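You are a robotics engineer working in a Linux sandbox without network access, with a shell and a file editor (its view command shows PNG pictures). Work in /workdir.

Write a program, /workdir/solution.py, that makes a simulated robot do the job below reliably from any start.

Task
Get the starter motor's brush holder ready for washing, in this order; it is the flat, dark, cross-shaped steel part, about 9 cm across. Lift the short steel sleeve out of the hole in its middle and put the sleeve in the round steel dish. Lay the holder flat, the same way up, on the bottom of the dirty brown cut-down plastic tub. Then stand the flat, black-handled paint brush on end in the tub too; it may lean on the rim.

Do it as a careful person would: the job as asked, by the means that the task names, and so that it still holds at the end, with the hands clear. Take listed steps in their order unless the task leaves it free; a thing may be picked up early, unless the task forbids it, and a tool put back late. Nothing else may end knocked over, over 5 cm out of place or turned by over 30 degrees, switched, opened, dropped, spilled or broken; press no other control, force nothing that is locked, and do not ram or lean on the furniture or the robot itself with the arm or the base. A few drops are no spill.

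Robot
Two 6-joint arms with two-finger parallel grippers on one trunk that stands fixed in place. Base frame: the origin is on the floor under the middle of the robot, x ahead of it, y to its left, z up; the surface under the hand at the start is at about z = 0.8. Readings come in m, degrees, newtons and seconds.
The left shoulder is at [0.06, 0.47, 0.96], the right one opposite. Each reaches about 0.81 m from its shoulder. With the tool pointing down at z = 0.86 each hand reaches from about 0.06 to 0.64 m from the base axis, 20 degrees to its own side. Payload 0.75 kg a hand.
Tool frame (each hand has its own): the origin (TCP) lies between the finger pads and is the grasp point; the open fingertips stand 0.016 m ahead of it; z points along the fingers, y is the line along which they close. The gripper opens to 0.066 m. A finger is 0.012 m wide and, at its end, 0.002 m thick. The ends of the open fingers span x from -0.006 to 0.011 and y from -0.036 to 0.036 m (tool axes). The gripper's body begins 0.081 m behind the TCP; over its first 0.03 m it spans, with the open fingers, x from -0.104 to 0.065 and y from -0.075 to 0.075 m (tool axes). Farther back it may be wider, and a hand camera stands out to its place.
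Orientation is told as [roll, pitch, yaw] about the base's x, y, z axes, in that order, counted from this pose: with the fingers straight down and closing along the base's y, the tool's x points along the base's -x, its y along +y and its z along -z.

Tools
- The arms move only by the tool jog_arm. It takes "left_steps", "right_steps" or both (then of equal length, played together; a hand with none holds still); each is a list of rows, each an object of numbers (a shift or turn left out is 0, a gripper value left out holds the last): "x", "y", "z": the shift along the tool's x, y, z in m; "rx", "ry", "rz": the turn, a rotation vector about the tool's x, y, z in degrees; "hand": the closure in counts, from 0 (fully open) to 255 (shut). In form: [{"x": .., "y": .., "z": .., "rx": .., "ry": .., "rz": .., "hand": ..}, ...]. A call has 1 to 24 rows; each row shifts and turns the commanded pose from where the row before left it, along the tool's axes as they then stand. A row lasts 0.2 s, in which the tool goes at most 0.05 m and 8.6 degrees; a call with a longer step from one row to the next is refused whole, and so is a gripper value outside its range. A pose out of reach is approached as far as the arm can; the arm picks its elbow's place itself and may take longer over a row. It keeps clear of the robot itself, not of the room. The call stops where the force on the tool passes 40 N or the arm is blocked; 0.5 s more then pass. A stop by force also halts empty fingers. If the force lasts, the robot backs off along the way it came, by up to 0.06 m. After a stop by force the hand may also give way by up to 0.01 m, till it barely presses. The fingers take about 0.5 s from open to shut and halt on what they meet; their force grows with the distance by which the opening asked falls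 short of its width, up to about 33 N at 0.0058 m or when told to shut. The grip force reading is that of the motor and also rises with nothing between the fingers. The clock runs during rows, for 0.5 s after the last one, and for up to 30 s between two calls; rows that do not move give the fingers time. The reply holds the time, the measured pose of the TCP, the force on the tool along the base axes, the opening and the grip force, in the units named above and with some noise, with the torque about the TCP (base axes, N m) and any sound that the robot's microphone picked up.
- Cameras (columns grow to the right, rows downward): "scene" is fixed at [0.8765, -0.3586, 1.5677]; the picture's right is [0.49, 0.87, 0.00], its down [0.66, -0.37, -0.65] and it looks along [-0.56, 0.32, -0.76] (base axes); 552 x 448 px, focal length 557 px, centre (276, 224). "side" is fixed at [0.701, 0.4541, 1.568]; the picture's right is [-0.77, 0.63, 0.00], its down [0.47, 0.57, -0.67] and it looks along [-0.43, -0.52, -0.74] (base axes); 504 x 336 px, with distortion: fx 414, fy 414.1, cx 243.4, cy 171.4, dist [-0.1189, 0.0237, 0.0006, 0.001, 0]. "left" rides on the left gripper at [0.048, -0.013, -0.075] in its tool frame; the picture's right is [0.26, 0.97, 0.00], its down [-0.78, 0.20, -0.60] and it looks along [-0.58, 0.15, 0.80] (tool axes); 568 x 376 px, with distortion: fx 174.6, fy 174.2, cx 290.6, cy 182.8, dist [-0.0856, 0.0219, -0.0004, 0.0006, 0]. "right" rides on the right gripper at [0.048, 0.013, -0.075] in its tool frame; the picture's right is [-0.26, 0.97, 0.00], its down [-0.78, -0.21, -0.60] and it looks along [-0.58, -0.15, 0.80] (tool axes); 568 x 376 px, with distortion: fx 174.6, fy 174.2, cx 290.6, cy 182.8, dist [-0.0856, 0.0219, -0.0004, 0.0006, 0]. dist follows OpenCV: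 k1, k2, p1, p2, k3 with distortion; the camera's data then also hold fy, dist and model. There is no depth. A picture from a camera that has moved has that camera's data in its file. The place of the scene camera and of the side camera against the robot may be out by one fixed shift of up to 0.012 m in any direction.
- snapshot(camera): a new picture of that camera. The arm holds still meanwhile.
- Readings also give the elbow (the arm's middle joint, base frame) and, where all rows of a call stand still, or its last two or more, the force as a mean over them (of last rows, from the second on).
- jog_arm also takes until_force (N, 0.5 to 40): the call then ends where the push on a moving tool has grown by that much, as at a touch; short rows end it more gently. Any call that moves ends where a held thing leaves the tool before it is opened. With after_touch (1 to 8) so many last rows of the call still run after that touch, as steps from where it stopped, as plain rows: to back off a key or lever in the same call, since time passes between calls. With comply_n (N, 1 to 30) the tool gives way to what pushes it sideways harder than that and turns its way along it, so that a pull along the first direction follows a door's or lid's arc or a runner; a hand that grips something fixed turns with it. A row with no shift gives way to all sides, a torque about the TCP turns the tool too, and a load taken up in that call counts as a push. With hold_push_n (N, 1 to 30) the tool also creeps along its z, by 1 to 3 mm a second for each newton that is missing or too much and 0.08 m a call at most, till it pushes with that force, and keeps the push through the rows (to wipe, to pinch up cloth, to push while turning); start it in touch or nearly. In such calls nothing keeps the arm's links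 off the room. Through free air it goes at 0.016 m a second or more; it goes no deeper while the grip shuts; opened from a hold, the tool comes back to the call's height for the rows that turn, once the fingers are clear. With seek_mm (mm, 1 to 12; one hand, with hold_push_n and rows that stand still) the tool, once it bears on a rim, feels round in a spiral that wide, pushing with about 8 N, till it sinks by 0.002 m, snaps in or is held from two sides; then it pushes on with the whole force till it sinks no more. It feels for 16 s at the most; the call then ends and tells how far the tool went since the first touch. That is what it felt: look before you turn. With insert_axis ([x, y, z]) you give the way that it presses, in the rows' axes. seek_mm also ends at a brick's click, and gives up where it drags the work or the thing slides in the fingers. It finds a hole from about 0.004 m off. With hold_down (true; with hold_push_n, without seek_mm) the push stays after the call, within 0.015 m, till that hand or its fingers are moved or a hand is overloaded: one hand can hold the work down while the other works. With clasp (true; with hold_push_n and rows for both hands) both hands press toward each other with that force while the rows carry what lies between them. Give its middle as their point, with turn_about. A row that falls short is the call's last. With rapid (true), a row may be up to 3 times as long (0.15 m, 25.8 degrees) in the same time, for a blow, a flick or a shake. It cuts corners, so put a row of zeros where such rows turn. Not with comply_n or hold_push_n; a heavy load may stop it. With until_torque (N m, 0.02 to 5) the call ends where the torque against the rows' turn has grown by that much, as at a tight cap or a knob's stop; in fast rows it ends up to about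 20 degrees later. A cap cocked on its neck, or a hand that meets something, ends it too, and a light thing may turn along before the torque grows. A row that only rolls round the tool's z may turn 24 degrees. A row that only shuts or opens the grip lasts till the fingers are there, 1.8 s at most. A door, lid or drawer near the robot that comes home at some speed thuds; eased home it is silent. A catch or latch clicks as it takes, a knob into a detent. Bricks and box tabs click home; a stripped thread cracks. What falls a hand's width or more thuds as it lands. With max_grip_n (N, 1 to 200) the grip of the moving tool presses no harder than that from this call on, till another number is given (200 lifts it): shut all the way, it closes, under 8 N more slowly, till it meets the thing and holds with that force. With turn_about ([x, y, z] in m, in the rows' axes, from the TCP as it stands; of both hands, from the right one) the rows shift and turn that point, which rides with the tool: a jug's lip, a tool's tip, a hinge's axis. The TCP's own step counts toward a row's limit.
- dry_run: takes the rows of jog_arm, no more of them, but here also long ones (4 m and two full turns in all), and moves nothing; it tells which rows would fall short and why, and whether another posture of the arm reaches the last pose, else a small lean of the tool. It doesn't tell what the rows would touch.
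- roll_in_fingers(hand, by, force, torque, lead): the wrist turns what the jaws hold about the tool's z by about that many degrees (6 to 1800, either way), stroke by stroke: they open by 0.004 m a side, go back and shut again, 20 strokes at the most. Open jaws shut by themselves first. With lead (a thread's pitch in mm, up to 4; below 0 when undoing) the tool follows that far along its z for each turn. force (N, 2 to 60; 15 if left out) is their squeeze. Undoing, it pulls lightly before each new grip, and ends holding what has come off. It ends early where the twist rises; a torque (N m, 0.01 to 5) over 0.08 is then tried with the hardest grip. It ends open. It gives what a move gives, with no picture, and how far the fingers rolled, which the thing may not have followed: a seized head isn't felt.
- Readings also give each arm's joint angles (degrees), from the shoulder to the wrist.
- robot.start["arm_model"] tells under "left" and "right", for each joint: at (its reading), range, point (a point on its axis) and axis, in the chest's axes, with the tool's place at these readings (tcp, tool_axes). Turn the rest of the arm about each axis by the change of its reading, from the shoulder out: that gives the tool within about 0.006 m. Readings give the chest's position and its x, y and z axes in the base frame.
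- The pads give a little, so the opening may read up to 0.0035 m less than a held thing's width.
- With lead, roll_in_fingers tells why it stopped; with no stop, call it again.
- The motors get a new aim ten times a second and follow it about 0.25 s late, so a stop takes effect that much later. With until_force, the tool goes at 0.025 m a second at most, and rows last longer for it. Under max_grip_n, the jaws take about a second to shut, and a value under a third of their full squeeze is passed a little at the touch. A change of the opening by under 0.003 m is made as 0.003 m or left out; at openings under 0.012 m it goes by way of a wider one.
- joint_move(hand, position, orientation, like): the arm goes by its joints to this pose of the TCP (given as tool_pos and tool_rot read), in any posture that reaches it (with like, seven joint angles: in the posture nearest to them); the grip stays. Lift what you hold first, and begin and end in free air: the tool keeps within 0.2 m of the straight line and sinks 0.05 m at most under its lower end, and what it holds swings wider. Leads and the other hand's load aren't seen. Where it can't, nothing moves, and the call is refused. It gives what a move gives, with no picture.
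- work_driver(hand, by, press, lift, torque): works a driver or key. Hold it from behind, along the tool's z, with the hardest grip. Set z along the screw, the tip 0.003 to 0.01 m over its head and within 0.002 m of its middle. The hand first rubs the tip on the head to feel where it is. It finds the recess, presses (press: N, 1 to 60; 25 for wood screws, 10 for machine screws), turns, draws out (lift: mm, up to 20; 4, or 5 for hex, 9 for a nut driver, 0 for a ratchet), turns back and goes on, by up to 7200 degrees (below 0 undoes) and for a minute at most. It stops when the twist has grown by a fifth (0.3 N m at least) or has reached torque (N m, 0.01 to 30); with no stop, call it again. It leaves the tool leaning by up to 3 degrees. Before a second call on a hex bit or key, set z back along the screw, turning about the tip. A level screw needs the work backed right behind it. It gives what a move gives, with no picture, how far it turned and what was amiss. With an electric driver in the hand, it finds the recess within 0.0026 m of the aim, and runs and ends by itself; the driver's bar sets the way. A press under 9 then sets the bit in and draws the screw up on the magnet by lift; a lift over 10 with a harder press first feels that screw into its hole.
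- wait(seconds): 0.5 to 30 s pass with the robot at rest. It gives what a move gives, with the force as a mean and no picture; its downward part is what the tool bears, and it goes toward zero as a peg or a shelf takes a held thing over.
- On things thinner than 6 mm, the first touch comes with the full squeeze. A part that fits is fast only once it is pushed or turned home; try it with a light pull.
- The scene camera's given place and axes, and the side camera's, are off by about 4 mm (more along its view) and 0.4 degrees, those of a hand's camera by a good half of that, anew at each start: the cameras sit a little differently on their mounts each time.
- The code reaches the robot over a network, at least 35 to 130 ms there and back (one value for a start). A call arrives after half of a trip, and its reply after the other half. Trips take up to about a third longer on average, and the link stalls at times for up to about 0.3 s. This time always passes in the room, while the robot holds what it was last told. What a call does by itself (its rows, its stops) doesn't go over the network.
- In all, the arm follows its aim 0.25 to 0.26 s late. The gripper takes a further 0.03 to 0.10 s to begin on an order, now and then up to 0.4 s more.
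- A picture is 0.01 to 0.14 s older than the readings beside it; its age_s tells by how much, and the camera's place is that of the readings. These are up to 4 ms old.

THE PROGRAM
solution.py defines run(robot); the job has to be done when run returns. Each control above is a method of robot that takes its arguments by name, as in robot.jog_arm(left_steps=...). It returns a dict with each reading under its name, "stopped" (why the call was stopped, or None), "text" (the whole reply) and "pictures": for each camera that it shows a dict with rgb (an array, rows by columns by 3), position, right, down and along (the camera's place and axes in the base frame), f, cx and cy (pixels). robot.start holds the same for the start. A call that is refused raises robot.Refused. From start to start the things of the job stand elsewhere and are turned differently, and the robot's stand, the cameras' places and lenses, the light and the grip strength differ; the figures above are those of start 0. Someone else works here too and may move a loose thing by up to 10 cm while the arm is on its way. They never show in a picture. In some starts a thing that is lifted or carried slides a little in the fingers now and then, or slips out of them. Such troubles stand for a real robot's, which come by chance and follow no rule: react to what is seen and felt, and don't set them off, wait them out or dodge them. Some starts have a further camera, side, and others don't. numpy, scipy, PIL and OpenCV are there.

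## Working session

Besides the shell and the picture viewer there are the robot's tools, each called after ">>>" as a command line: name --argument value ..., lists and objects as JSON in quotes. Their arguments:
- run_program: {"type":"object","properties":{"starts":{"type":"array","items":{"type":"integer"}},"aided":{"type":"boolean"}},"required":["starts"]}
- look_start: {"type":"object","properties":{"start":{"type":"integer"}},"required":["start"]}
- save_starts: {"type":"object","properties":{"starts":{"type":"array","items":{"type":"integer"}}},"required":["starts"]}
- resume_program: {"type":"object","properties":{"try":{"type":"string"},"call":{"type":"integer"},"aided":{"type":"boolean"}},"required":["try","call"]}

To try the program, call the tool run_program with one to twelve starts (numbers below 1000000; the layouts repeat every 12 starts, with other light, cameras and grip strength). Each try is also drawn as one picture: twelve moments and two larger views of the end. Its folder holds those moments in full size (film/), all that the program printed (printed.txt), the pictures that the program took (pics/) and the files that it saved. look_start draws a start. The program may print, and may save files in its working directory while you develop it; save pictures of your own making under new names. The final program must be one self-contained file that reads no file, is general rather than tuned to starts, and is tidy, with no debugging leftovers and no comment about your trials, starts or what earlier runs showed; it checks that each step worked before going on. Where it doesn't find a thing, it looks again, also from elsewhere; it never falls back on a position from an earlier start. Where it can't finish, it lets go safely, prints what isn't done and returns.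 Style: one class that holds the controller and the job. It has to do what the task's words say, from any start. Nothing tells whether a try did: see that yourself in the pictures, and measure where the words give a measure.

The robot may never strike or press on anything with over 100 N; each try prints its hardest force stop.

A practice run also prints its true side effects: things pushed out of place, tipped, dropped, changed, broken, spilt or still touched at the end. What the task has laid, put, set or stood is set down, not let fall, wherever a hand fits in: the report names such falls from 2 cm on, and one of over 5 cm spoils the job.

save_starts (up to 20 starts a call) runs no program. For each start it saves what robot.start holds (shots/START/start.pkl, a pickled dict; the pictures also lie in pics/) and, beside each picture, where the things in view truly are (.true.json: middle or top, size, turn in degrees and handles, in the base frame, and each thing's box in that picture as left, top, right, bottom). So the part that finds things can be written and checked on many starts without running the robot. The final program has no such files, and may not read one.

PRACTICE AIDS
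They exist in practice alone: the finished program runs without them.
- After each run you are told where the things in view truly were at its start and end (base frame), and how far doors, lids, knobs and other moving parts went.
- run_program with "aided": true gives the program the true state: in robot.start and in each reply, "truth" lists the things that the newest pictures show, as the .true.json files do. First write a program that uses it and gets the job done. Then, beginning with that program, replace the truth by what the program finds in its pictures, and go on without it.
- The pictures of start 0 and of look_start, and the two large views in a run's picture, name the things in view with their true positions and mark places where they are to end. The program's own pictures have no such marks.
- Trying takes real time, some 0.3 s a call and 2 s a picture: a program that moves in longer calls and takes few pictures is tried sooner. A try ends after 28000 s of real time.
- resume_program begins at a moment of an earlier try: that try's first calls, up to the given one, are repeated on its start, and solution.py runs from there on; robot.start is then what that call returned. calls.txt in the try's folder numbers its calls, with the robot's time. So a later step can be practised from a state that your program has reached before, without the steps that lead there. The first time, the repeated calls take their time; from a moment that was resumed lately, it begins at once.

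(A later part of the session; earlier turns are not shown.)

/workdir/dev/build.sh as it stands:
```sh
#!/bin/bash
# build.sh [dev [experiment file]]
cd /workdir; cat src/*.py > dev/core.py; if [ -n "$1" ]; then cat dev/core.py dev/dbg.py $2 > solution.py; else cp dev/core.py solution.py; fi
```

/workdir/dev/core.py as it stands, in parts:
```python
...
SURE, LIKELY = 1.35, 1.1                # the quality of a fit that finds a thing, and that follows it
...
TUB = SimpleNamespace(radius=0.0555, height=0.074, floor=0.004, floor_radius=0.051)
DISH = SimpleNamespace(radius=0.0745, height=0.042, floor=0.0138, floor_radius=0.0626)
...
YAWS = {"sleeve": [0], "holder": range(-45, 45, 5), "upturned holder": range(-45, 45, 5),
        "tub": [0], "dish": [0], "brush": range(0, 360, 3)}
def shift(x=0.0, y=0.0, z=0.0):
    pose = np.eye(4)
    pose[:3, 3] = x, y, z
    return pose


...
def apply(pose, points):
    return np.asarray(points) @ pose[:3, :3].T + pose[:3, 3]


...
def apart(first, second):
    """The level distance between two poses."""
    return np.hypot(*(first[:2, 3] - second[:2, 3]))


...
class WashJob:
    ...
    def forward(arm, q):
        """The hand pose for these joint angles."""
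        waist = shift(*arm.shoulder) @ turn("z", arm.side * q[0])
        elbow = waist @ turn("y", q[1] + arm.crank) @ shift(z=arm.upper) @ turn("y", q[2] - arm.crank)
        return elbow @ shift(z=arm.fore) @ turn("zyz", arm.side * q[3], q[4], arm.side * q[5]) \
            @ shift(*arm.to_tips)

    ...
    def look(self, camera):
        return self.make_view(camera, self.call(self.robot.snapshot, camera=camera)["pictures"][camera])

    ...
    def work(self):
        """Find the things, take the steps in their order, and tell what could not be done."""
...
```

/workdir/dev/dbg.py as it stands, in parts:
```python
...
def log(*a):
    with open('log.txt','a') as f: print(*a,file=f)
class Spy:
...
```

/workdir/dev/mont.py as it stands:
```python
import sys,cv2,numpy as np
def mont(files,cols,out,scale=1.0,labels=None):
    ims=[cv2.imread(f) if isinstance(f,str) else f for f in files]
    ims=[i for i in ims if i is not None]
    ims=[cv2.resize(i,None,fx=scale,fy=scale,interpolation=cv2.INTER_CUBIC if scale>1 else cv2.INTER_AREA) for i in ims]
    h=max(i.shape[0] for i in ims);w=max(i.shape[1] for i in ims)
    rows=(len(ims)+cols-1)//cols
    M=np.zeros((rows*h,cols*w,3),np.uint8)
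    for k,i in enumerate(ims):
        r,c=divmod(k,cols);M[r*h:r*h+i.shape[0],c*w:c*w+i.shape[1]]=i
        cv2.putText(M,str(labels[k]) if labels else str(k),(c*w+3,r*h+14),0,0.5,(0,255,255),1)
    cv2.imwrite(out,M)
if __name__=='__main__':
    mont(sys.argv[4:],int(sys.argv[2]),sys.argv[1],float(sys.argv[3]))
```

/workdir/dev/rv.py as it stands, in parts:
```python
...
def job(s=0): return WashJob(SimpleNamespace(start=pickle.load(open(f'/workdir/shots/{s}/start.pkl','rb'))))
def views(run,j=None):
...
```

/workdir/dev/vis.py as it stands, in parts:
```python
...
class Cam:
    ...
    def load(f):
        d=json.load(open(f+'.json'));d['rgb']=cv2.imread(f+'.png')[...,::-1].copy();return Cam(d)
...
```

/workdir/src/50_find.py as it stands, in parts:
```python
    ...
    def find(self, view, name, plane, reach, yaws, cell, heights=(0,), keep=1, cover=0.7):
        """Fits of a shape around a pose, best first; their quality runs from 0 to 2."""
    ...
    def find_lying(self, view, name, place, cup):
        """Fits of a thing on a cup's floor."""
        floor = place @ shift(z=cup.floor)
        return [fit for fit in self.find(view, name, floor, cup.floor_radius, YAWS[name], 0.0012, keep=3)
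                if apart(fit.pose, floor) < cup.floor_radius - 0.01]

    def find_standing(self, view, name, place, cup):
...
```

```bash
cd /workdir && for s in 103; do sed -n '/LET GO/,$p' runs/064_start$s/log.txt | cut -c1-170; done; echo; sed -n '/LET GO/,$p' runs/064_start100/log.txt | awk '/find sleeve r0.02 /{n++; if($4>1.25)print; next}{print}' | cut -c1-150 | grep -v swing
```

```text
LET GO
         TRUE sleeve [0.36, -0.099, 0.815] yaw -94.0 tilt 27 z [0.797, 0.832]
 11 straight l t26 at [ 355. -101.  834.] err [-0.1 -0.   2.6] [-0.2 -0.  -0.2] q [ 59.  51.  54.  13.  53. -43.] F [0.4, -0.5, -9.0] w 0.0354 
SETBACK the sleeve slipped out of the fingers
ATTEMPT sleeve
 12 straight l t28 at [ 356. -100.  873.] err [0.9 0.4 2.2] [-0.4 -0.2  0.1] q [ 59.  48.  51.  12.  58. -42.] F [2.9, -4.5, -6.9] w 0.0354 
 13 swing    l t31 at [400. 136. 917.] err [-0.  -1.1  2.1] [ 0.2 -0.8  0. ] q [ 38.  31.  71.  14.  84. -26.] F [16.3, -12.9, -1.9] w 0.066 
 14 look left
      find dish r0.03 1.47 [398.8 125.4 792.8] yaw -0.5 slope 4.3 next [0.97] 0.1s
      find sleeve r0.0626 0.66 [447.7 152.2 825.2] yaw -0.6 slope 5.9 next [0.65, 0.58] 0.0s
 15 swing    l t33 at [364. 116. 917.] err [-0.2 -0.1  2.1] [-0.  -0.6 -0.2] q [ 56.  24.  82. -15.  74. -27.] F [11.8, -16.3, 0.0] w 0.066 
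 16 look left
      find dish r0.03 1.33 [406.9 114.3 805.7] yaw -0.4 slope 2.0 next [] 0.1s
      find dish r0.14 1.18 [407.4 114.4 805. ] yaw -0.5 slope 1.5 next [0.78, 0.48] 0.0s
      find sleeve r0.0626 0.86 [456.9 167.9 805.3] yaw -0.4 slope 7.1 next [0.81, 0.52] 0.0s
 17 swing    l t36 at [358.  84. 908.] err [-0.4  1.3  0.1] [-0.  -0.2 -0.3] q [ 66.  41.  61. -31.  95. -50.] F [-8.6, 20.7, -1.9] w 0.066 
 18 look left
      find dish r0.03 1.70 [404.6 107.8 814.7] yaw -0.5 slope 4.2 next [1.04] 0.1s
      find sleeve r0.0626 1.14 [372.5 141.  794.4] yaw -0.3 slope 3.1 next [0.7, 0.46] 0.0s
   PLACED sleeve True

LET GO
         TRUE sleeve [0.417, 0.0, 0.815] yaw -155.0 tilt 90 z [0.795, 0.836]
         TRUE holder [0.414, 0.001, 0.806] yaw -90.0 tilt 0 z [0.8, 0.813]
SETBACK the sleeve slipped out of the fingers
ATTEMPT sleeve
 16 look left
      find dish r0.03 1.51 [384.7 251.7 799.7] yaw -0.3 slope 0.8 next [] 0.1s
      find sleeve r0.0626 0.68 [326.3 270.7 795. ] yaw -0.2 slope 1.2 next [0.53, 0.52] 0.0s
 18 look left
      find dish r0.03 1.67 [387.7 250.4 803.3] yaw -0.2 slope 1.1 next [] 0.1s
      find sleeve r0.0626 0.81 [437.1 282.6 826.4] yaw -0.2 slope 6.4 next [0.79, 0.63] 0.0s
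 20 look left
      find dish r0.03 1.70 [385.3 253.6 800.5] yaw -0.2 slope 2.3 next [] 0.1s
      find sleeve r0.0626 0.78 [320.3 274.3 804.5] yaw -0.2 slope 3.5 next [0.77, 0.7] 0.0s
   PLACED sleeve False
 22 look left
      find holder r0.03 1.80 [418.2   5.3 797.8] yaw -91.5 slope 2.5 next [] 0.1s
 24 look left
      find holder r0.03 1.77 [419.4   3.7 801. ] yaw -91.2 slope 2.6 next [] 0.1s
 26 look left
      find holder r0.03 1.80 [420.1   2.3 801.8] yaw -91.2 slope 2.5 next [] 0.1s
 28 look left
      find sleeve rall 1.20 [408.   22.1 772. ] yaw 0.1 slope 2.4 next [0.9, 0.79] 0.0s
 31 look scene
 32 look right
 33 look left
 34 look side
      find sleeve rall 1.12 [312.5 392.9 800.4] yaw -0.0 slope 0.0 next [1.1, 1.08] 0.0s
      find sleeve rall 1.11 [ 667.2 -277.1  801.5] yaw -0.0 slope 2.1 next [1.01, 0.99] 0.0s
      find sleeve rall 1.10 [312.4 138.1 782.4] yaw -0.0 slope 5.7 next [0.99, 0.83] 0.0s
      find sleeve rall 1.15 [677.1 451.3 801.1] yaw -0.0 slope 0.0 next [1.06, 0.87] 0.0s
 36 look right
      find sleeve rall 1.05 [ 507.3 -180.4  804.8] yaw -0.0 slope 1.2 next [1.02, 0.98] 0.0s
 38 look right
      find sleeve rall 1.12 [ 444.6 -117.2  807.7] yaw -0.0 slope 0.9 next [1.08, 0.95] 0.0s
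 40 look right
      find sleeve rall 1.13 [375.   75.2 808. ] yaw -0.0 slope 1.0 next [1.05, 0.93] 0.0s
 42 look right
      find sleeve rall 1.16 [395.4 -41.4 811.5] yaw 0.1 slope 5.8 next [1.11, 1.05] 0.1s
 44 look right
      find sleeve rall 1.10 [ 491.  -139.8  798.6] yaw 0.0 slope 2.6 next [1.09, 1.03] 0.0s
 46 look right
      find sleeve rall 1.05 [ 499.9 -138.5  801.9] yaw 0.0 slope 2.0 next [0.97, 0.96] 0.0s
 49 look left
      find sleeve rall 1.38 [ 503.7 -133.6  787.3] yaw 0.0 slope 2.9 next [1.21, 1.11] 0.0s
PLAN sleeve right side 90 tilt 20 flip 0 pick 0.01 place 64.34
 52 look right
      find sleeve r0.03 0.96 [ 497.3 -153.3  808.5] yaw 90.0 slope 1.6 next [] 0.0s
      find sleeve r0.14 1.03 [548.3 -13.7 776. ] yaw 89.4 slope 15.6 next [0.88, 0.85] 0.0s
SETBACK the sleeve is not where it was
ATTEMPT sleeve
 55 look left
      find dish r0.03 1.53 [381.2 249.9 798.1] yaw -0.2 slope 0.4 next [] 0.1s
      find sleeve r0.0626 1.03 [353.8 283.4 782.2] yaw -0.1 slope 1.1 next [0.89, 0.87] 0.0s
 57 look left
      find dish r0.03 1.56 [378.3 249.  797.4] yaw -0.1 slope 0.7 next [] 0.1s
      find sleeve r0.0626 0.88 [363.2 296.  813.9] yaw -0.1 slope 1.8 next [0.84, 0.41] 0.0s
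 59 look left
      find dish r0.03 1.62 [387.  250.4 802.6] yaw -0.1 slope 1.7 next [] 0.1s
      find sleeve r0.0626 1.04 [359.7 288.3 791.5] yaw -0.1 slope 2.0 next [0.81, 0.47] 0.0s
   PLACED sleeve False
 61 look left
      find holder r0.03 1.81 [416.5   3.8 796.3] yaw -91.7 slope 2.0 next [] 0.1s
 64 look left
      find holder r0.03 1.80 [418.9   3.7 799.1] yaw -91.5 slope 2.8 next [] 0.1s
 66 look left
      find holder r0.03 1.81 [420.3   2.8 801.5] yaw -91.2 slope 2.4 next [] 0.1s
 68 look left
      find sleeve rall 1.14 [ 426.7 -246.7  823.2] yaw 0.0 slope 3.6 next [0.96, 0.9] 0.0s
 71 look scene
 72 look right
 73 look left
 74 look side
      find sleeve rall 1.12 [312.5 393.  800.2] yaw -0.0 slope 0.0 next [1.11, 1.1] 0.1s
      find sleeve rall 1.12 [ 200.8 -336.5  785.9] yaw 0.1 slope 4.2 next [1.09, 1.0] 0.1s
      find sleeve rall 0.98 [279.3 393.4 797.5] yaw 0.0 slope 1.2 next [0.96, 0.9] 0.1s
      find sleeve rall 1.10 [406.   22.7 799.6] yaw 0.0 slope 0.1 next [1.08, 0.84] 0.1s
 76 look right
      find sleeve rall 1.10 [ 625.9 -363.4  801.3] yaw -0.0 slope 2.7 next [1.07, 0.98] 0.1s
 78 look right
      find sleeve rall 0.97 [ 511.5 -174.7  814.5] yaw -0.0 slope 1.0 next [0.95, 0.84] 0.0s
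 80 look right
      find sleeve rall 1.19 [ 705.8 -140.4  810.4] yaw -0.3 slope 9.0 next [1.06, 0.97] 0.1s
 82 look right
      find sleeve rall 1.12 [396.  -42.6 812.6] yaw 0.1 slope 5.2 next [1.03, 0.94] 0.0s
 84 look right
      find sleeve rall 1.08 [280.3 -19.8 794. ] yaw 0.0 slope 1.6 next [1.06, 1.01] 0.1s
 86 look right
      find sleeve rall 1.07 [636.3 116.2 797.1] yaw 0.0 slope 0.9 next [1.07, 1.06] 0.0s
 89 look left
      find sleeve rall 1.36 [ 500.4 -124.   792.5] yaw 0.0 slope 2.8 next [1.16, 1.15] 0.1s
PLAN sleeve right side 90 tilt 20 flip 0 pick 0.01 place 61.70
 92 look right
      find sleeve r0.03 0.89 [ 496.5 -152.5  808.8] yaw 90.0 slope 1.1 next [] 0.0s
      find sleeve r0.14 0.96 [516.8  37.8 777.7] yaw 90.1 slope 2.9 next [0.8, 0.63] 0.0s
SETBACK the sleeve is not where it was
ATTEMPT sleeve
 95 look left
      find dish r0.03 1.57 [381.6 249.7 798.1] yaw -0.1 slope 0.6 next [] 0.1s
      find sleeve r0.0626 1.00 [352.6 281.9 800. ] yaw -0.0 slope 1.0 next [0.91, 0.69] 0.0s
 97 look left
      find dish r0.03 1.54 [378.2 248.8 797.1] yaw -0.0 slope 0.4 next [] 0.1s
      find sleeve r0.0626 0.86 [410.2 210.6 835.8] yaw -0.1 slope 4.4 next [0.73, 0.6] 0.0s
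 99 look left
      find dish r0.03 1.57 [386.9 250.5 802.5] yaw -0.0 slope 1.6 next [] 0.1s
      find sleeve r0.0626 1.12 [358.2 286.9 788.8] yaw 0.1 slope 7.3 next [0.81, 0.57] 0.0s
   PLACED sleeve True
```

```bash
cd /workdir && grep -n "TRUE tub\|SETBACK\|PLAN\|TRUE sleeve" runs/064_start106/log.txt | cut -c1-150; grep -h "find sleeve r0.0626" runs/0[56]*/log.txt | awk '{print $4}' | sort -n | awk '{a[NR]=$1}END{for(i=1;i<=NR;i++)printf "%s ",a[i];print ""}'
```

```text
1:         TRUE sleeve [0.41, -0.05, 0.809] yaw -90.0 tilt 0 z [0.8, 0.818]
4:         TRUE tub [0.518, -0.106, 0.837] yaw 1.0 tilt 0 z [0.8, 0.874]
25:PLAN sleeve left side 270 tilt 28 flip 0 pick 0.05 place 0.01
39:         TRUE sleeve [0.41, -0.048, 0.836] yaw -90.0 tilt 0 z [0.827, 0.845]
44:         TRUE sleeve [0.411, -0.039, 0.815] yaw -92.0 tilt 30 z [0.799, 0.832]
46:         TRUE tub [0.548, -0.101, 0.837] yaw 0.0 tilt 0 z [0.8, 0.874]
48:SETBACK the sleeve slipped out of the fingers
83:PLAN sleeve right side 0 tilt 28 flip 0 pick 0.06 place 16.20
95:         TRUE sleeve [0.413, -0.038, 0.816] yaw -89.0 tilt 31 z [0.8, 0.832]
98:         TRUE sleeve [0.412, -0.027, 0.852] yaw -90.0 tilt 30 z [0.837, 0.868]
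100:         TRUE sleeve [0.413, -0.027, 0.891] yaw -91.0 tilt 30 z [0.875, 0.907]
102:         TRUE sleeve [0.481, 0.039, 0.877] yaw -5.0 tilt 5 z [0.866, 0.888]
104:         TRUE sleeve [0.481, 0.041, 0.814] yaw -5.0 tilt 5 z [0.803, 0.824]
106:         TRUE sleeve [0.481, 0.039, 0.809] yaw -6.0 tilt 0 z [0.8, 0.818]
109:SETBACK the sleeve has to be taken in another grasp
111:PLAN sleeve left side 270 tilt 28 flip 0 pick 0.04 place 0.01
124:         TRUE sleeve [0.48, 0.039, 0.838] yaw -6.0 tilt 1 z [0.829, 0.847]
126:         TRUE sleeve [0.479, 0.038, 0.872] yaw -5.0 tilt 1 z [0.863, 0.882]
128:         TRUE sleeve [0.442, 0.181, 0.879] yaw 4.0 tilt 0 z [0.87, 0.888]
132:         TRUE sleeve [0.448, 0.187, 0.838] yaw 4.0 tilt 2 z [0.829, 0.848]
136:         TRUE sleeve [0.448, 0.186, 0.823] yaw 4.0 tilt 2 z [0.814, 0.833]
138:         TRUE sleeve [0.448, 0.186, 0.823] yaw 4.0 tilt 0 z [0.814, 0.832]
0.66 0.66 0.68 0.75 0.75 0.76 0.78 0.78 0.79 0.81 0.81 0.81 0.83 0.85 0.85 0.86 0.86 0.87 0.87 0.88 0.91 0.91 0.91 0.98 1.00 1.01 1.03 1.04 1.12 1.14 1.46 1.49 1.53 1.54 1.54 1.59 1.61 1.63 1.63 1.64 1.64 1.65 1.66 1.66 1.67 1.67 1.68 1.68 1.68 1.69 1.69 1.70 1.70 1.70 1.70 1.71 1.71 1.71 1.72 1.72 1.72 1.73 1.73 1.74 
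```

```bash
cd /workdir && sed -n '25,48p' runs/064_start106/log.txt | cut -c1-170; ls runs/064_start106/pics | grep png | head -14 | tr '\n' ' '; echo; for k in "find holder r0.051" ; do grep -h -A1 "$k" runs/0[2-6]*/log.txt | awk '/find/{q=$4; if(prev!="")printf "%s- ",prev; prev=q; next} /PLACED/{printf "%s%s ",prev,substr($3,1,1); prev=""; next} {if(prev!="")printf "%s- ",prev; prev=""}' | tr ' ' '\n' | sort | tr '\n' ' '; done; echo; grep -h "STANDING" runs/0[4-6]*/log.txt | awk '{print $5}' | sort | tr '\n' ' '
```

```text
PLAN sleeve left side 270 tilt 28 flip 0 pick 0.05 place 0.01
  1 swing    r t9 at [ 280. -401. 1030.] err [ 0.4 -0.7  0.2] [-0.1 -0.2 -0.2] q [ 17. -24. 116.   0.  87.   2.] F [11.5, 5.0, 6.9] w 0.0661 
  2 swing    l t13 at [405. -50. 890.] err [-1.5 -0.4 -0.2] [ 0.2 -0.1 -0.2] q [ 51.  44.  57.  20.  59. -46.] F [-16.7, 19.7, -0.5] w 0.046 
  3 look left
      find holder r0.03 1.85 [410.2 -56.9 805. ] yaw -90.1 slope 2.4 next [] 0.1s
  4 straight l t15 at [408. -56. 845.] err [-1.4 -0.3  0.5] [-0.1 -0.1  0.1] q [ 50.  46.  61.  24.  50. -52.] F [3.8, -5.5, 5.0] w 0.046 
  5 look left
      find holder r0.03 1.83 [411.1 -54.9 804.3] yaw -89.8 slope 2.4 next [] 0.1s
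  6 straight l t17 at [411. -55. 830.] err [-0.3 -1.3  1.4] [ 0.  -0.2  0.3] q [ 50.  48.  62.  25.  48. -53.] F [4.7, -5.3, 5.0] w 0.046 
  7 look left
      find holder r0.03 1.81 [410.9 -54.2 803.7] yaw -89.9 slope 2.6 next [] 0.1s
  8 straight l t19 at [410. -54. 814.] err [-0.4 -0.4  2.1] [-0.1 -0.2  0. ] q [ 50.  49.  63.  26.  46. -54.] F [0.3, 0.5, 5.6] w 0.046 
 10 grip 0.000 l t23 at [410. -55. 814.] err [-0.9 -1.1  0.2] [ 0.1 -0.2  0.3] q [ 50.  49.  63.  26.  46. -55.] F [4.8, -6.0, 2.4] w 0.0293 
ROWS 12
         TRUE sleeve [0.41, -0.048, 0.836] yaw -90.0 tilt 0 z [0.827, 0.845]
 11 straight l t25 at [410. -53. 841.] err [-1.   1.2 -0.8] [-0.2  0.2  0.1] q [ 50.  46.  62.  24.  49. -52.] F [-1.5, 2.5, -9.4] w 0.0293 
 12 look left
      find holder r0.03 1.84 [411.1 -54.4 804.5] yaw -90.1 slope 2.5 next [0.76, 0.75] 0.1s
LET GO
         TRUE sleeve [0.411, -0.039, 0.815] yaw -92.0 tilt 30 z [0.799, 0.832]
 13 straight l t27 at [409. -52. 899.] err [-0.8  0.7 -0.4] [-0.  -0.   0.3] q [ 50.  42.  58.  22.  57. -48.] F [-2.2, 3.0, -9.3] w 0.0353 
         TRUE tub [0.548, -0.101, 0.837] yaw 0.0 tilt 0 z [0.8, 0.874]
 14 swing    l t30 at [447. 187. 879.] err [-0.7 -1.3  1.4] [ 0.4 -0.3 -0.5] q [ 30.  16. 107.  25.  35. -47.] F [14.9, -10.1, -2.6] w 0.0353 
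SETBACK the sleeve slipped out of the fingers
000_left.png 000_right.png 000_scene.png 000_side.png 004_left.png 007_left.png 009_left.png 015_left.png 020_left.png 023_left.png 025_left.png 028_left.png 032_right.png 035_right.png 
0.59- 0.60- 0.60F 0.61F 0.62- 0.62- 0.62- 0.63- 0.63F 0.64- 0.64F 0.64F 0.65F 0.65F 0.65F 0.65F 0.66- 0.66/1.00T 0.67- 0.67F 0.67F 0.67F 0.68- 0.68- 0.68F 0.68F 0.69- 0.69- 0.69F 0.69F 0.70- 0.70- 0.70- 0.70- 0.70F 0.70F 0.71- 0.71- 0.71- 0.71- 0.71- 0.71- 0.71- 0.71F 0.71F 0.72- 0.72- 0.72- 0.72- 0.72- 0.72F 0.73- 0.73- 0.73- 0.73- 0.73- 0.73- 0.73/1.00T 0.73/1.00T 0.74- 0.74F 0.74F 0.75- 0.75- 0.75- 0.76- 0.76/1.00T 0.77- 0.77F 0.77F 0.77F 0.78- 0.78/1.00T 0.78F 0.80F 0.81/1.00T 0.81/1.00T 0.81F 0.82- 0.83- 0.86- 0.87- 0.91F 0.95F 1.56T 1.57T 1.60T 1.62T 1.62T 1.63T 1.64T 1.64T 1.65T 1.65T 1.66T 1.66T 1.66T 1.66T 1.66T 1.66T 1.67T 1.68T 1.68T 1.69T 1.69T 1.69T 1.70T 1.70T 1.70T 1.70T 1.71T 1.71T 1.71T 1.71T 1.71T 1.71T 1.71T 1.71T 1.71T 1.71T 1.72T 1.72T 1.72T 1.72T 1.72T 1.72T 1.72T 1.72T 1.73T 1.73T 1.73T 1.73T 1.73T 1.74T 1.74T 1.74T 1.74T 1.74T 1.74T 1.74T 1.74T 1.75T 1.75T 1.75T 1.75T 1.75T 1.75T 1.75T 1.75T 1.75T 1.76T 1.76T 1.76T 1.77T 1.77T 1.77T 1.77T 1.77T 1.77T 1.77T 1.77T 1.77T 1.77T 1.78T 1.78T 1.78T 1.78T 1.78T 1.78T 1.78T 1.78T 1.79T 1.79T 1.79T 1.79T 1.79T 1.80T 1.80T 1.80T 1.80T 1.81T 1.81T 1.81T 1.82T 
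0.77 0.78 0.79 0.80 0.80 0.80 0.81 0.81 0.82 0.82 0.82 0.82 0.84 0.85 0.85 0.86 0.86 0.86 0.86 0.87 0.88 0.88 0.89 0.89 0.89 0.89 0.90 0.90 0.90 0.90 0.91 0.91 0.93 0.93 0.93 0.94 0.95 0.95 0.95 0.95 0.95 0.96 1.00 1.00 1.01 1.01 1.02 1.04 1.05 1.06 1.07 1.08 1.08 1.10 1.12 1.14 1.21 1.22 1.22 1.22 1.23 1.23 1.23 1.24 1.25 1.25 1.25 1.26 1.27 1.27 1.27 1.28 1.28 1.28 1.28 1.28 1.30 1.30 1.31 1.31 1.32 1.32 1.32 1.33 1.33 1.33 1.33 1.33 1.34 1.34 1.34 1.35 1.35 1.36 1.36 1.36 1.37 1.38 1.38 1.39 1.39 1.39 1.40 1.40 1.40 1.40 1.40 1.40 1.40 1.40 1.41 1.42 1.43 1.43 1.43 1.44 1.44 1.44 1.44 1.45 1.45 1.45 1.46 1.46 1.46 1.46 1.48 1.48 1.48 1.49 1.50 1.51 1.51 1.52 1.53 1.53 1.54 1.54 1.54 1.54 1.55 1.55 1.58 1.58 1.60 1.60 1.62 1.67 1.69 1.69 1.70 
```

```bash
cd /workdir && for r in runs/*_start106; do echo $r; grep "TRUE tub" $r/log.txt | head -3; done; cat > /tmp/t.py <<'E'
import sys;sys.path.insert(0,'/workdir/dev')
from rv import *
j=job();V=views('064_start106',j);ims=[];L=[]
for v in V[:5]:
    j.places=dict(v.places);j.load=None
    ims.append(v.bgr);L.append(v.call)
ims.append(cv2.imread('runs/064_start106/pics/000_scene.png'))
mont(ims,3,'/tmp/m.png',1.,L+['start'])
E
python3 /tmp/t.py; echo; awk '{f=FILENAME} /TRUE tub/{if(!(f in a)){a[f]=$3$4;x0[f]=substr($3,2)+0;y0[f]=$4+0}else if(!(f in d) && !(f in h)){dd=sqrt((substr($3,2)-x0[f])^2+($4-y0[f])^2); if(dd>0.004){d[f]=1;print f,dd}}} /ATTEMPT holder/{h[f]=1}' runs/*/log.txt
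```

```text
runs/021_start106
runs/063_start106
         TRUE tub [0.518, -0.106, 0.837] yaw 1.0 tilt 0 z [0.8, 0.874]
runs/064_start106
         TRUE tub [0.518, -0.106, 0.837] yaw 1.0 tilt 0 z [0.8, 0.874]
         TRUE tub [0.548, -0.101, 0.837] yaw 0.0 tilt 0 z [0.8, 0.874]

runs/018_start77/log.txt 0.091586
runs/026_start101/log.txt 0.006
runs/064_start106/log.txt 0.0304138grep: runs/021_start106/log.txt: No such file or directory
```

View /tmp/m.png

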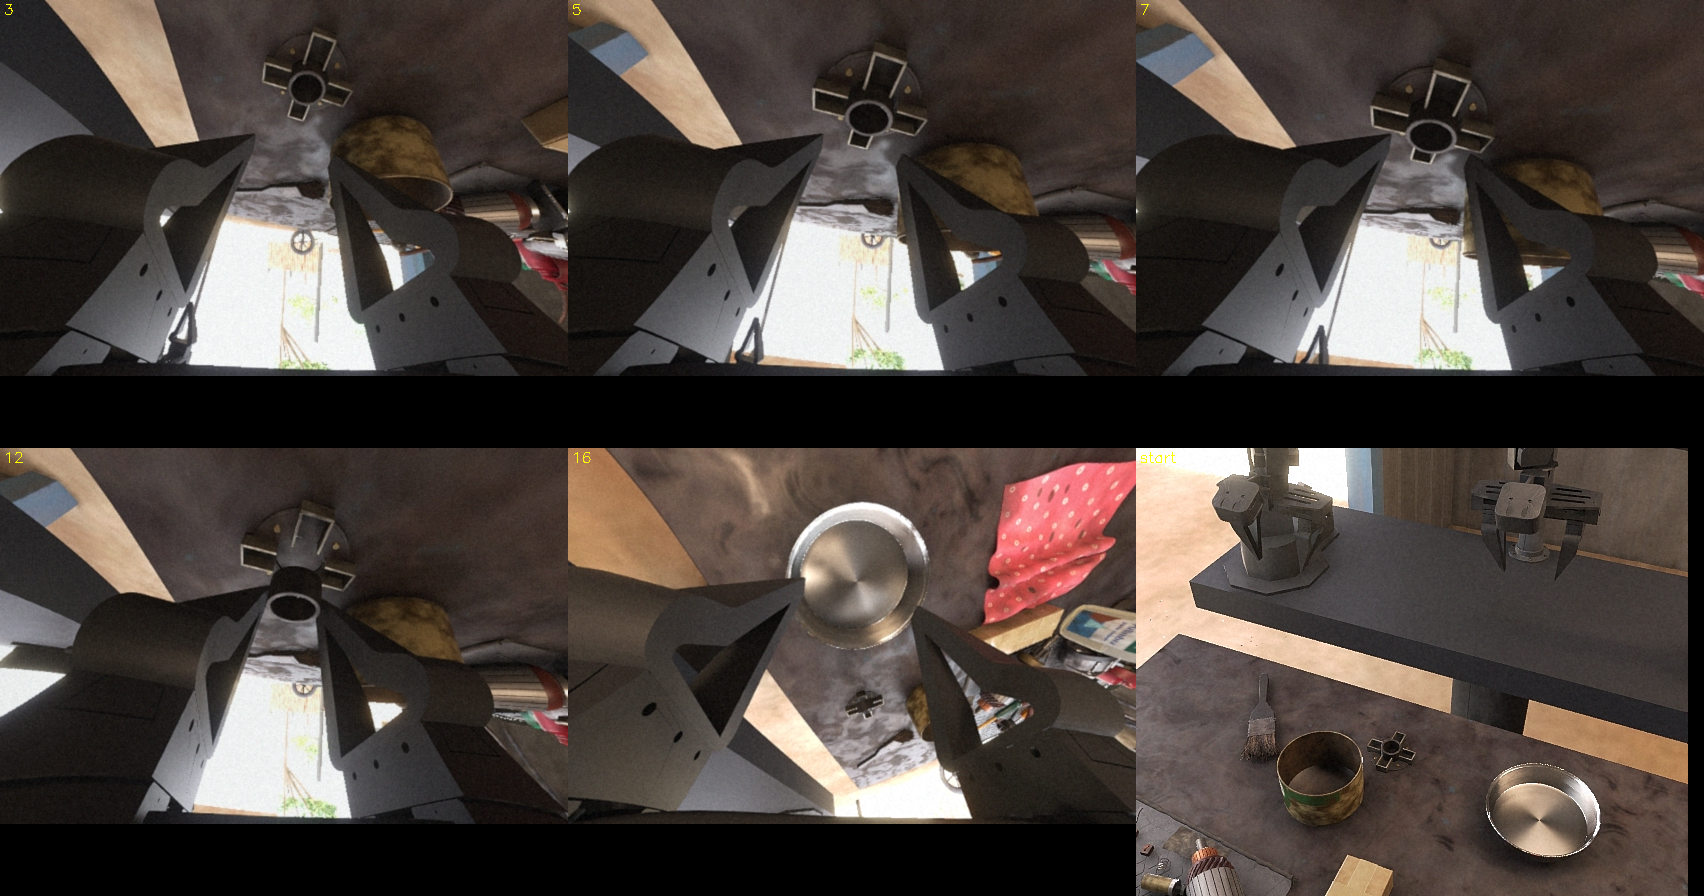

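```bash
cd /workdir && cat > /tmp/t.py <<'E'
import sys;sys.path.insert(0,'/workdir/dev')
from rv import *
j=job()
D=pickle.load(open('runs/064_start106/drives.pkl','rb'))
j.places={'tub':shift(.518,-.106,.8)}
for d in D:
    if d['call']>14: break
    arm=j.arms[d['arm']]
    def gap(q):
        p=apply(j.forward(arm,q),arm.points)-[.518,-.106,.8]
        return np.hypot(np.hypot(*p[:,:2].T)-TUB.radius,np.maximum(p[:,2]-TUB.height,0)).min()
    print(d['call'],d['arm'],np.round([1e3*gap(q) for q in d['path']]))
E
python3 /tmp/t.py; grep -n -B6 -A3 "TRUE tub" runs/018_start77/log.txt | cut -c1-140 | tail -12
```

```text
1 right [235. 254. 274. 297. 320. 343.]
2 left [317. 299. 282. 265. 248. 226. 205. 184. 163. 143. 123. 104.  86.  68.  51.]
4 left [48. 43. 39. 35.]
6 left [34. 33. 32.]
8 left [31. 30. 30. 30. 30. 29.]
11 left [30. 31. 31. 32. 33. 33. 34.]
13 left [37. 40. 42. 44. 47. 51.]
14 left [ 52.  56.  68.  86. 109. 135. 160. 184. 210. 237.]
7-cal left 0.9 [ 2.  -0.1 -4.5  0.  -0.  -0. ]
--
66- 25 swing    r t62 at [ 422. -285.  889.] err [-2.  -0.6 -1.1] [-0.  -0.   0.1] q [ 38.  26.  88. -22.  85. 134.] F [-13.1, -11.7, 0.5] w
67- 26 look right
68-      find sleeve r0.03 0.43/0.56 [ 449.6 -298.8  807.9] yaw -90.3 slope 1.8 next [] 0.0s
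69-      find sleeve r0.14 0.49/0.56 [ 449.4 -299.6  807. ] yaw -90.3 slope 3.0 next [0.93, 0.88] 0.0s
70-SETBACK the sleeve is not where it was
71-ATTEMPT sleeve
72:         TRUE tub [0.452, -0.002, 0.837] yaw -87.0 tilt 0 z [0.8, 0.874]
73- 27 swing    r t67 at [327. 101. 908.] err [-0.7 -1.5 -1.2] [ 0.3 -0.4  0.3] q [ 63.  40.  59.   6.  55. 103.] F [-11.1, -21.4, -1.2] w 0
74- 28 look right
75-      find dish r0.03 0.77/0.95 [348.3 132.5 809.3] yaw 0.2 slope 1.8 next [] 0.1s
```

```bash
cd /workdir && python3 - <<'E'
p='src/50_find.py';s=open(p).read()
old='''        """Fits of a thing on a cup's floor."""
        floor = place @ shift(z=cup.floor)
        return [fit for fit in self.find(view, name, floor, cup.floor_radius, YAWS[name], 0.0012, keep=3)
                if apart(fit.pose, floor) < cup.floor_radius - 0.01]
'''
new='''        """Fits of a thing on a cup's floor. The gleam of the dish can pass for a poor fit of the sleeve."""
        floor, least = place @ shift(z=cup.floor), SURE if cup is DISH else LIKELY
        return [fit for fit in self.find(view, name, floor, cup.floor_radius, YAWS[name], 0.0012, keep=3)
                if apart(fit.pose, floor) < cup.floor_radius - 0.01 and fit.quality > least]
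'''
assert old in s;s=s.replace(old,new);open(p,'w').write(s)
E
grep -h "find sleeve r0.0626" runs/0[2-6]*/log.txt | awk '{print $4}' | grep -v / | sort -n | awk '$1>1.05 && $1<1.62{printf "%s ",$1}END{print NR}'
for r in 015_start53 015_start55 031_start144 040_start125; do echo $r; grep -B3 -A3 "SETBACK the holder slipped" runs/$r/log.txt 2>/dev/null| cut -c1-130; done; grep -h -B4 "SETBACK the holder slipped" runs/*/log.txt | grep "TRUE holder" | cut -c10-100
```

```text
1.12 1.14 1.46 1.46 1.47 1.48 1.49 1.50 1.52 1.52 1.53 1.54 1.54 1.54 1.56 1.57 1.57 1.58 1.59 1.59 1.60 1.60 1.61 1.61 136
015_start53
 42 straight r t91 at [374.  21. 895.] err [-0.1 -0.2  0.6] [-0.  -0.1  0.1] q [ 51.  34.  74.  22.  53. 127.] F [-3.6, -3.8, -2.5
SETBACK the right arm was stopped: stopped in row 9 (right hand): the held thing left the tool; the commanded pose is now the meas
ATTEMPT holder
SETBACK the holder slipped out of the fingers
ATTEMPT holder
 43 swing    r t94 at [491. -91. 910.] err [-0.6  0.5  2.5] [-0.1  0.9  0.3] q [41. 36. 63.  1. 66. 98.] F [-10.9, -8.9, -0.4] w 0
 44 look right
--
         TRUE holder [0.367, -0.015, 0.806] yaw -92.0 tilt 0 z [0.8, 0.813]
 65 dropped  l t136 at [366. -29. 873.] err [0. 0. 0.] [-0. -0. -0.] q [ 54.  42.  61.  15.  64. -46.] F [3.5, -5.3, 0.8] w 0.0 
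 66 swing    l t138 at [362. -57. 861.] err [ 1.6  0.6 -0.9] [-0.3 -0.2 -0.4] q [ 57.  45.  58.  12.  61. -38.] F [-13.1, 21.1, -1
SETBACK the holder slipped out of the fingers
ATTEMPT holder
 67 straight l t139 at [360. -59. 874.] err [-1.9 -1.3 -0.8] [-0.  -0.2  0.2] q [ 57.  44.  57.  12.  62. -37.] F [1.4, -2.8, -8.0
 68 swing    l t144 at [ 280.  399. 1027.] err [-0.  -1.1 -3.4] [0.5 0.4 0.3] q [ 17. -23. 116.   0.  87.   2.] F [12.9, -5.2, 2.9
015_start55
         TRUE holder [0.477, -0.088, 0.836] yaw -50.0 tilt 91 z [0.784, 0.889]
 38 dropped  r t77 at [500. -87. 904.] err [0. 0. 0.] [ 0.  0. -0.] q [  47.   33.   73.  -19.   54. -135.] F [-9.5, -9.4, -0.2] w
 39 straight r t79 at [520. -75. 890.] err [-1.   0.   0.6] [0.2 0.1 0.3] q [  46.   39.   66.  -19.   56. -136.] F [-14.6, -15.8,
SETBACK the holder slipped out of the fingers
ATTEMPT holder
 40 straight r t80 at [520. -75. 904.] err [ 0.4  0.2 -0.3] [ 0.   0.  -0.3] q [  46.   38.   64.  -18.   58. -137.] F [3.1, 2.7, 
 41 swing    r t82 at [486. -98. 902.] err [ 0.4  0.4 -3. ] [-0.3 -0.1 -0.1] q [  41.   27.   84.    0.   44. -151.] F [15.6, 13.1
031_start144
040_start125
 35 swing    r t69 at [485. -76. 901.] err [-25.3  -0.5  -4.6] [-1.3 -0.5  3.4] q [  48.   32.   75.  -17.   52. -140.] F [0.9, 1.
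SETBACK the right arm was stopped: stopped in row 7 (right hand): the held thing left the tool; the commanded pose is now the meas
ATTEMPT holder
SETBACK the holder slipped out of the fingers
ATTEMPT holder
 36 swing    r t70 at [496. -92. 909.] err [-1.   0.6  3.1] [ 0.2  0.5 -0.1] q [  41.   28.   80.    1.   46. -152.] F [16.4, 15.6
 37 look right
TRUE holder [0.354, -0.047, 0.806] yaw -82.0 tilt 0 z [0.8, 0.813]
TRUE holder [0.383, 0.021, 0.806] yaw -99.0 tilt 0 z [0.8, 0.813]
TRUE holder [0.367, -0.015, 0.806] yaw -92.0 tilt 0 z [0.8, 0.813]
TRUE holder [0.477, -0.088, 0.836] yaw -50.0 tilt 91 z [0.784, 0.889]
TRUE holder [0.361, -0.095, 0.806] yaw -89.0 tilt 0 z [0.8, 0.813]
TRUE holder [0.46, 0.003, 0.806] yaw -91.0 tilt 0 z [0.8, 0.813]
TRUE holder [0.407, -0.006, 0.806] yaw -94.0 tilt 0 z [0.8, 0.813]
TRUE holder [0.302, -0.092, 0.806] yaw -91.0 tilt 0 z [0.8, 0.813]
TRUE holder [0.41, -0.003, 0.806] yaw -91.0 tilt 0 z [0.8, 0.813]
TRUE holder [0.388, -0.105, 0.806] yaw -94.0 tilt 0 z [0.8, 0.813]
TRUE holder [0.375, -0.053, 0.806] yaw -85.0 tilt 0 z [0.8, 0.813]
TRUE holder [0.409, 0.079, 0.806] yaw -77.0 tilt 0 z [0.8, 0.813]
TRUE holder [0.384, 0.017, 0.806] yaw -83.0 tilt 0 z [0.8, 0.813]
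```

```bash
cd /workdir && cat > dev/e19.py <<'E'
class Drop(Dev):
    """lets the holder go at some row of the carry"""
    rows=None
    def call(s,control,**k):
        key=s.load and s.load.name=='holder' and s.load.arm.name+'_steps'
        if key in k and s.rows is not False:
            if s.rows is None: s.rows=int(abs(s.robot.start['left_tool_pos'][0]*1e4+s.robot.start['right_tool_pos'][1]*3e4+s.robot.start['pictures']['scene']['f']*7))%16+14;log('ROWS',s.rows)
            if s.rows<len(k[key]): k[key][s.rows]['hand']=150;s.rows=False;log('LET GO')
            else: s.rows-=len(k[key])
        return super().call(control,**k)
    def check_load(s):
        if s.rows is False and s.load.name=='holder' and not hasattr(s,'gone'):
            s.gone=1;s.reading=dict(s.reading);s.reading[s.load.arm.name+'_width']=0
        super().check_load()
    def attempt(s,step):
        if step.name=='brush': return
        super().attempt(step)
    def withdraw(s): pass
def run(robot):
    s=Drop(Spy(robot));s.work();s.look('scene');t=s.robot.TR['holder'];print('HOLDER',t['centre'],t['tilt'])
E
dev/build.sh dev dev/e19.py
```

```text
(no output)
```

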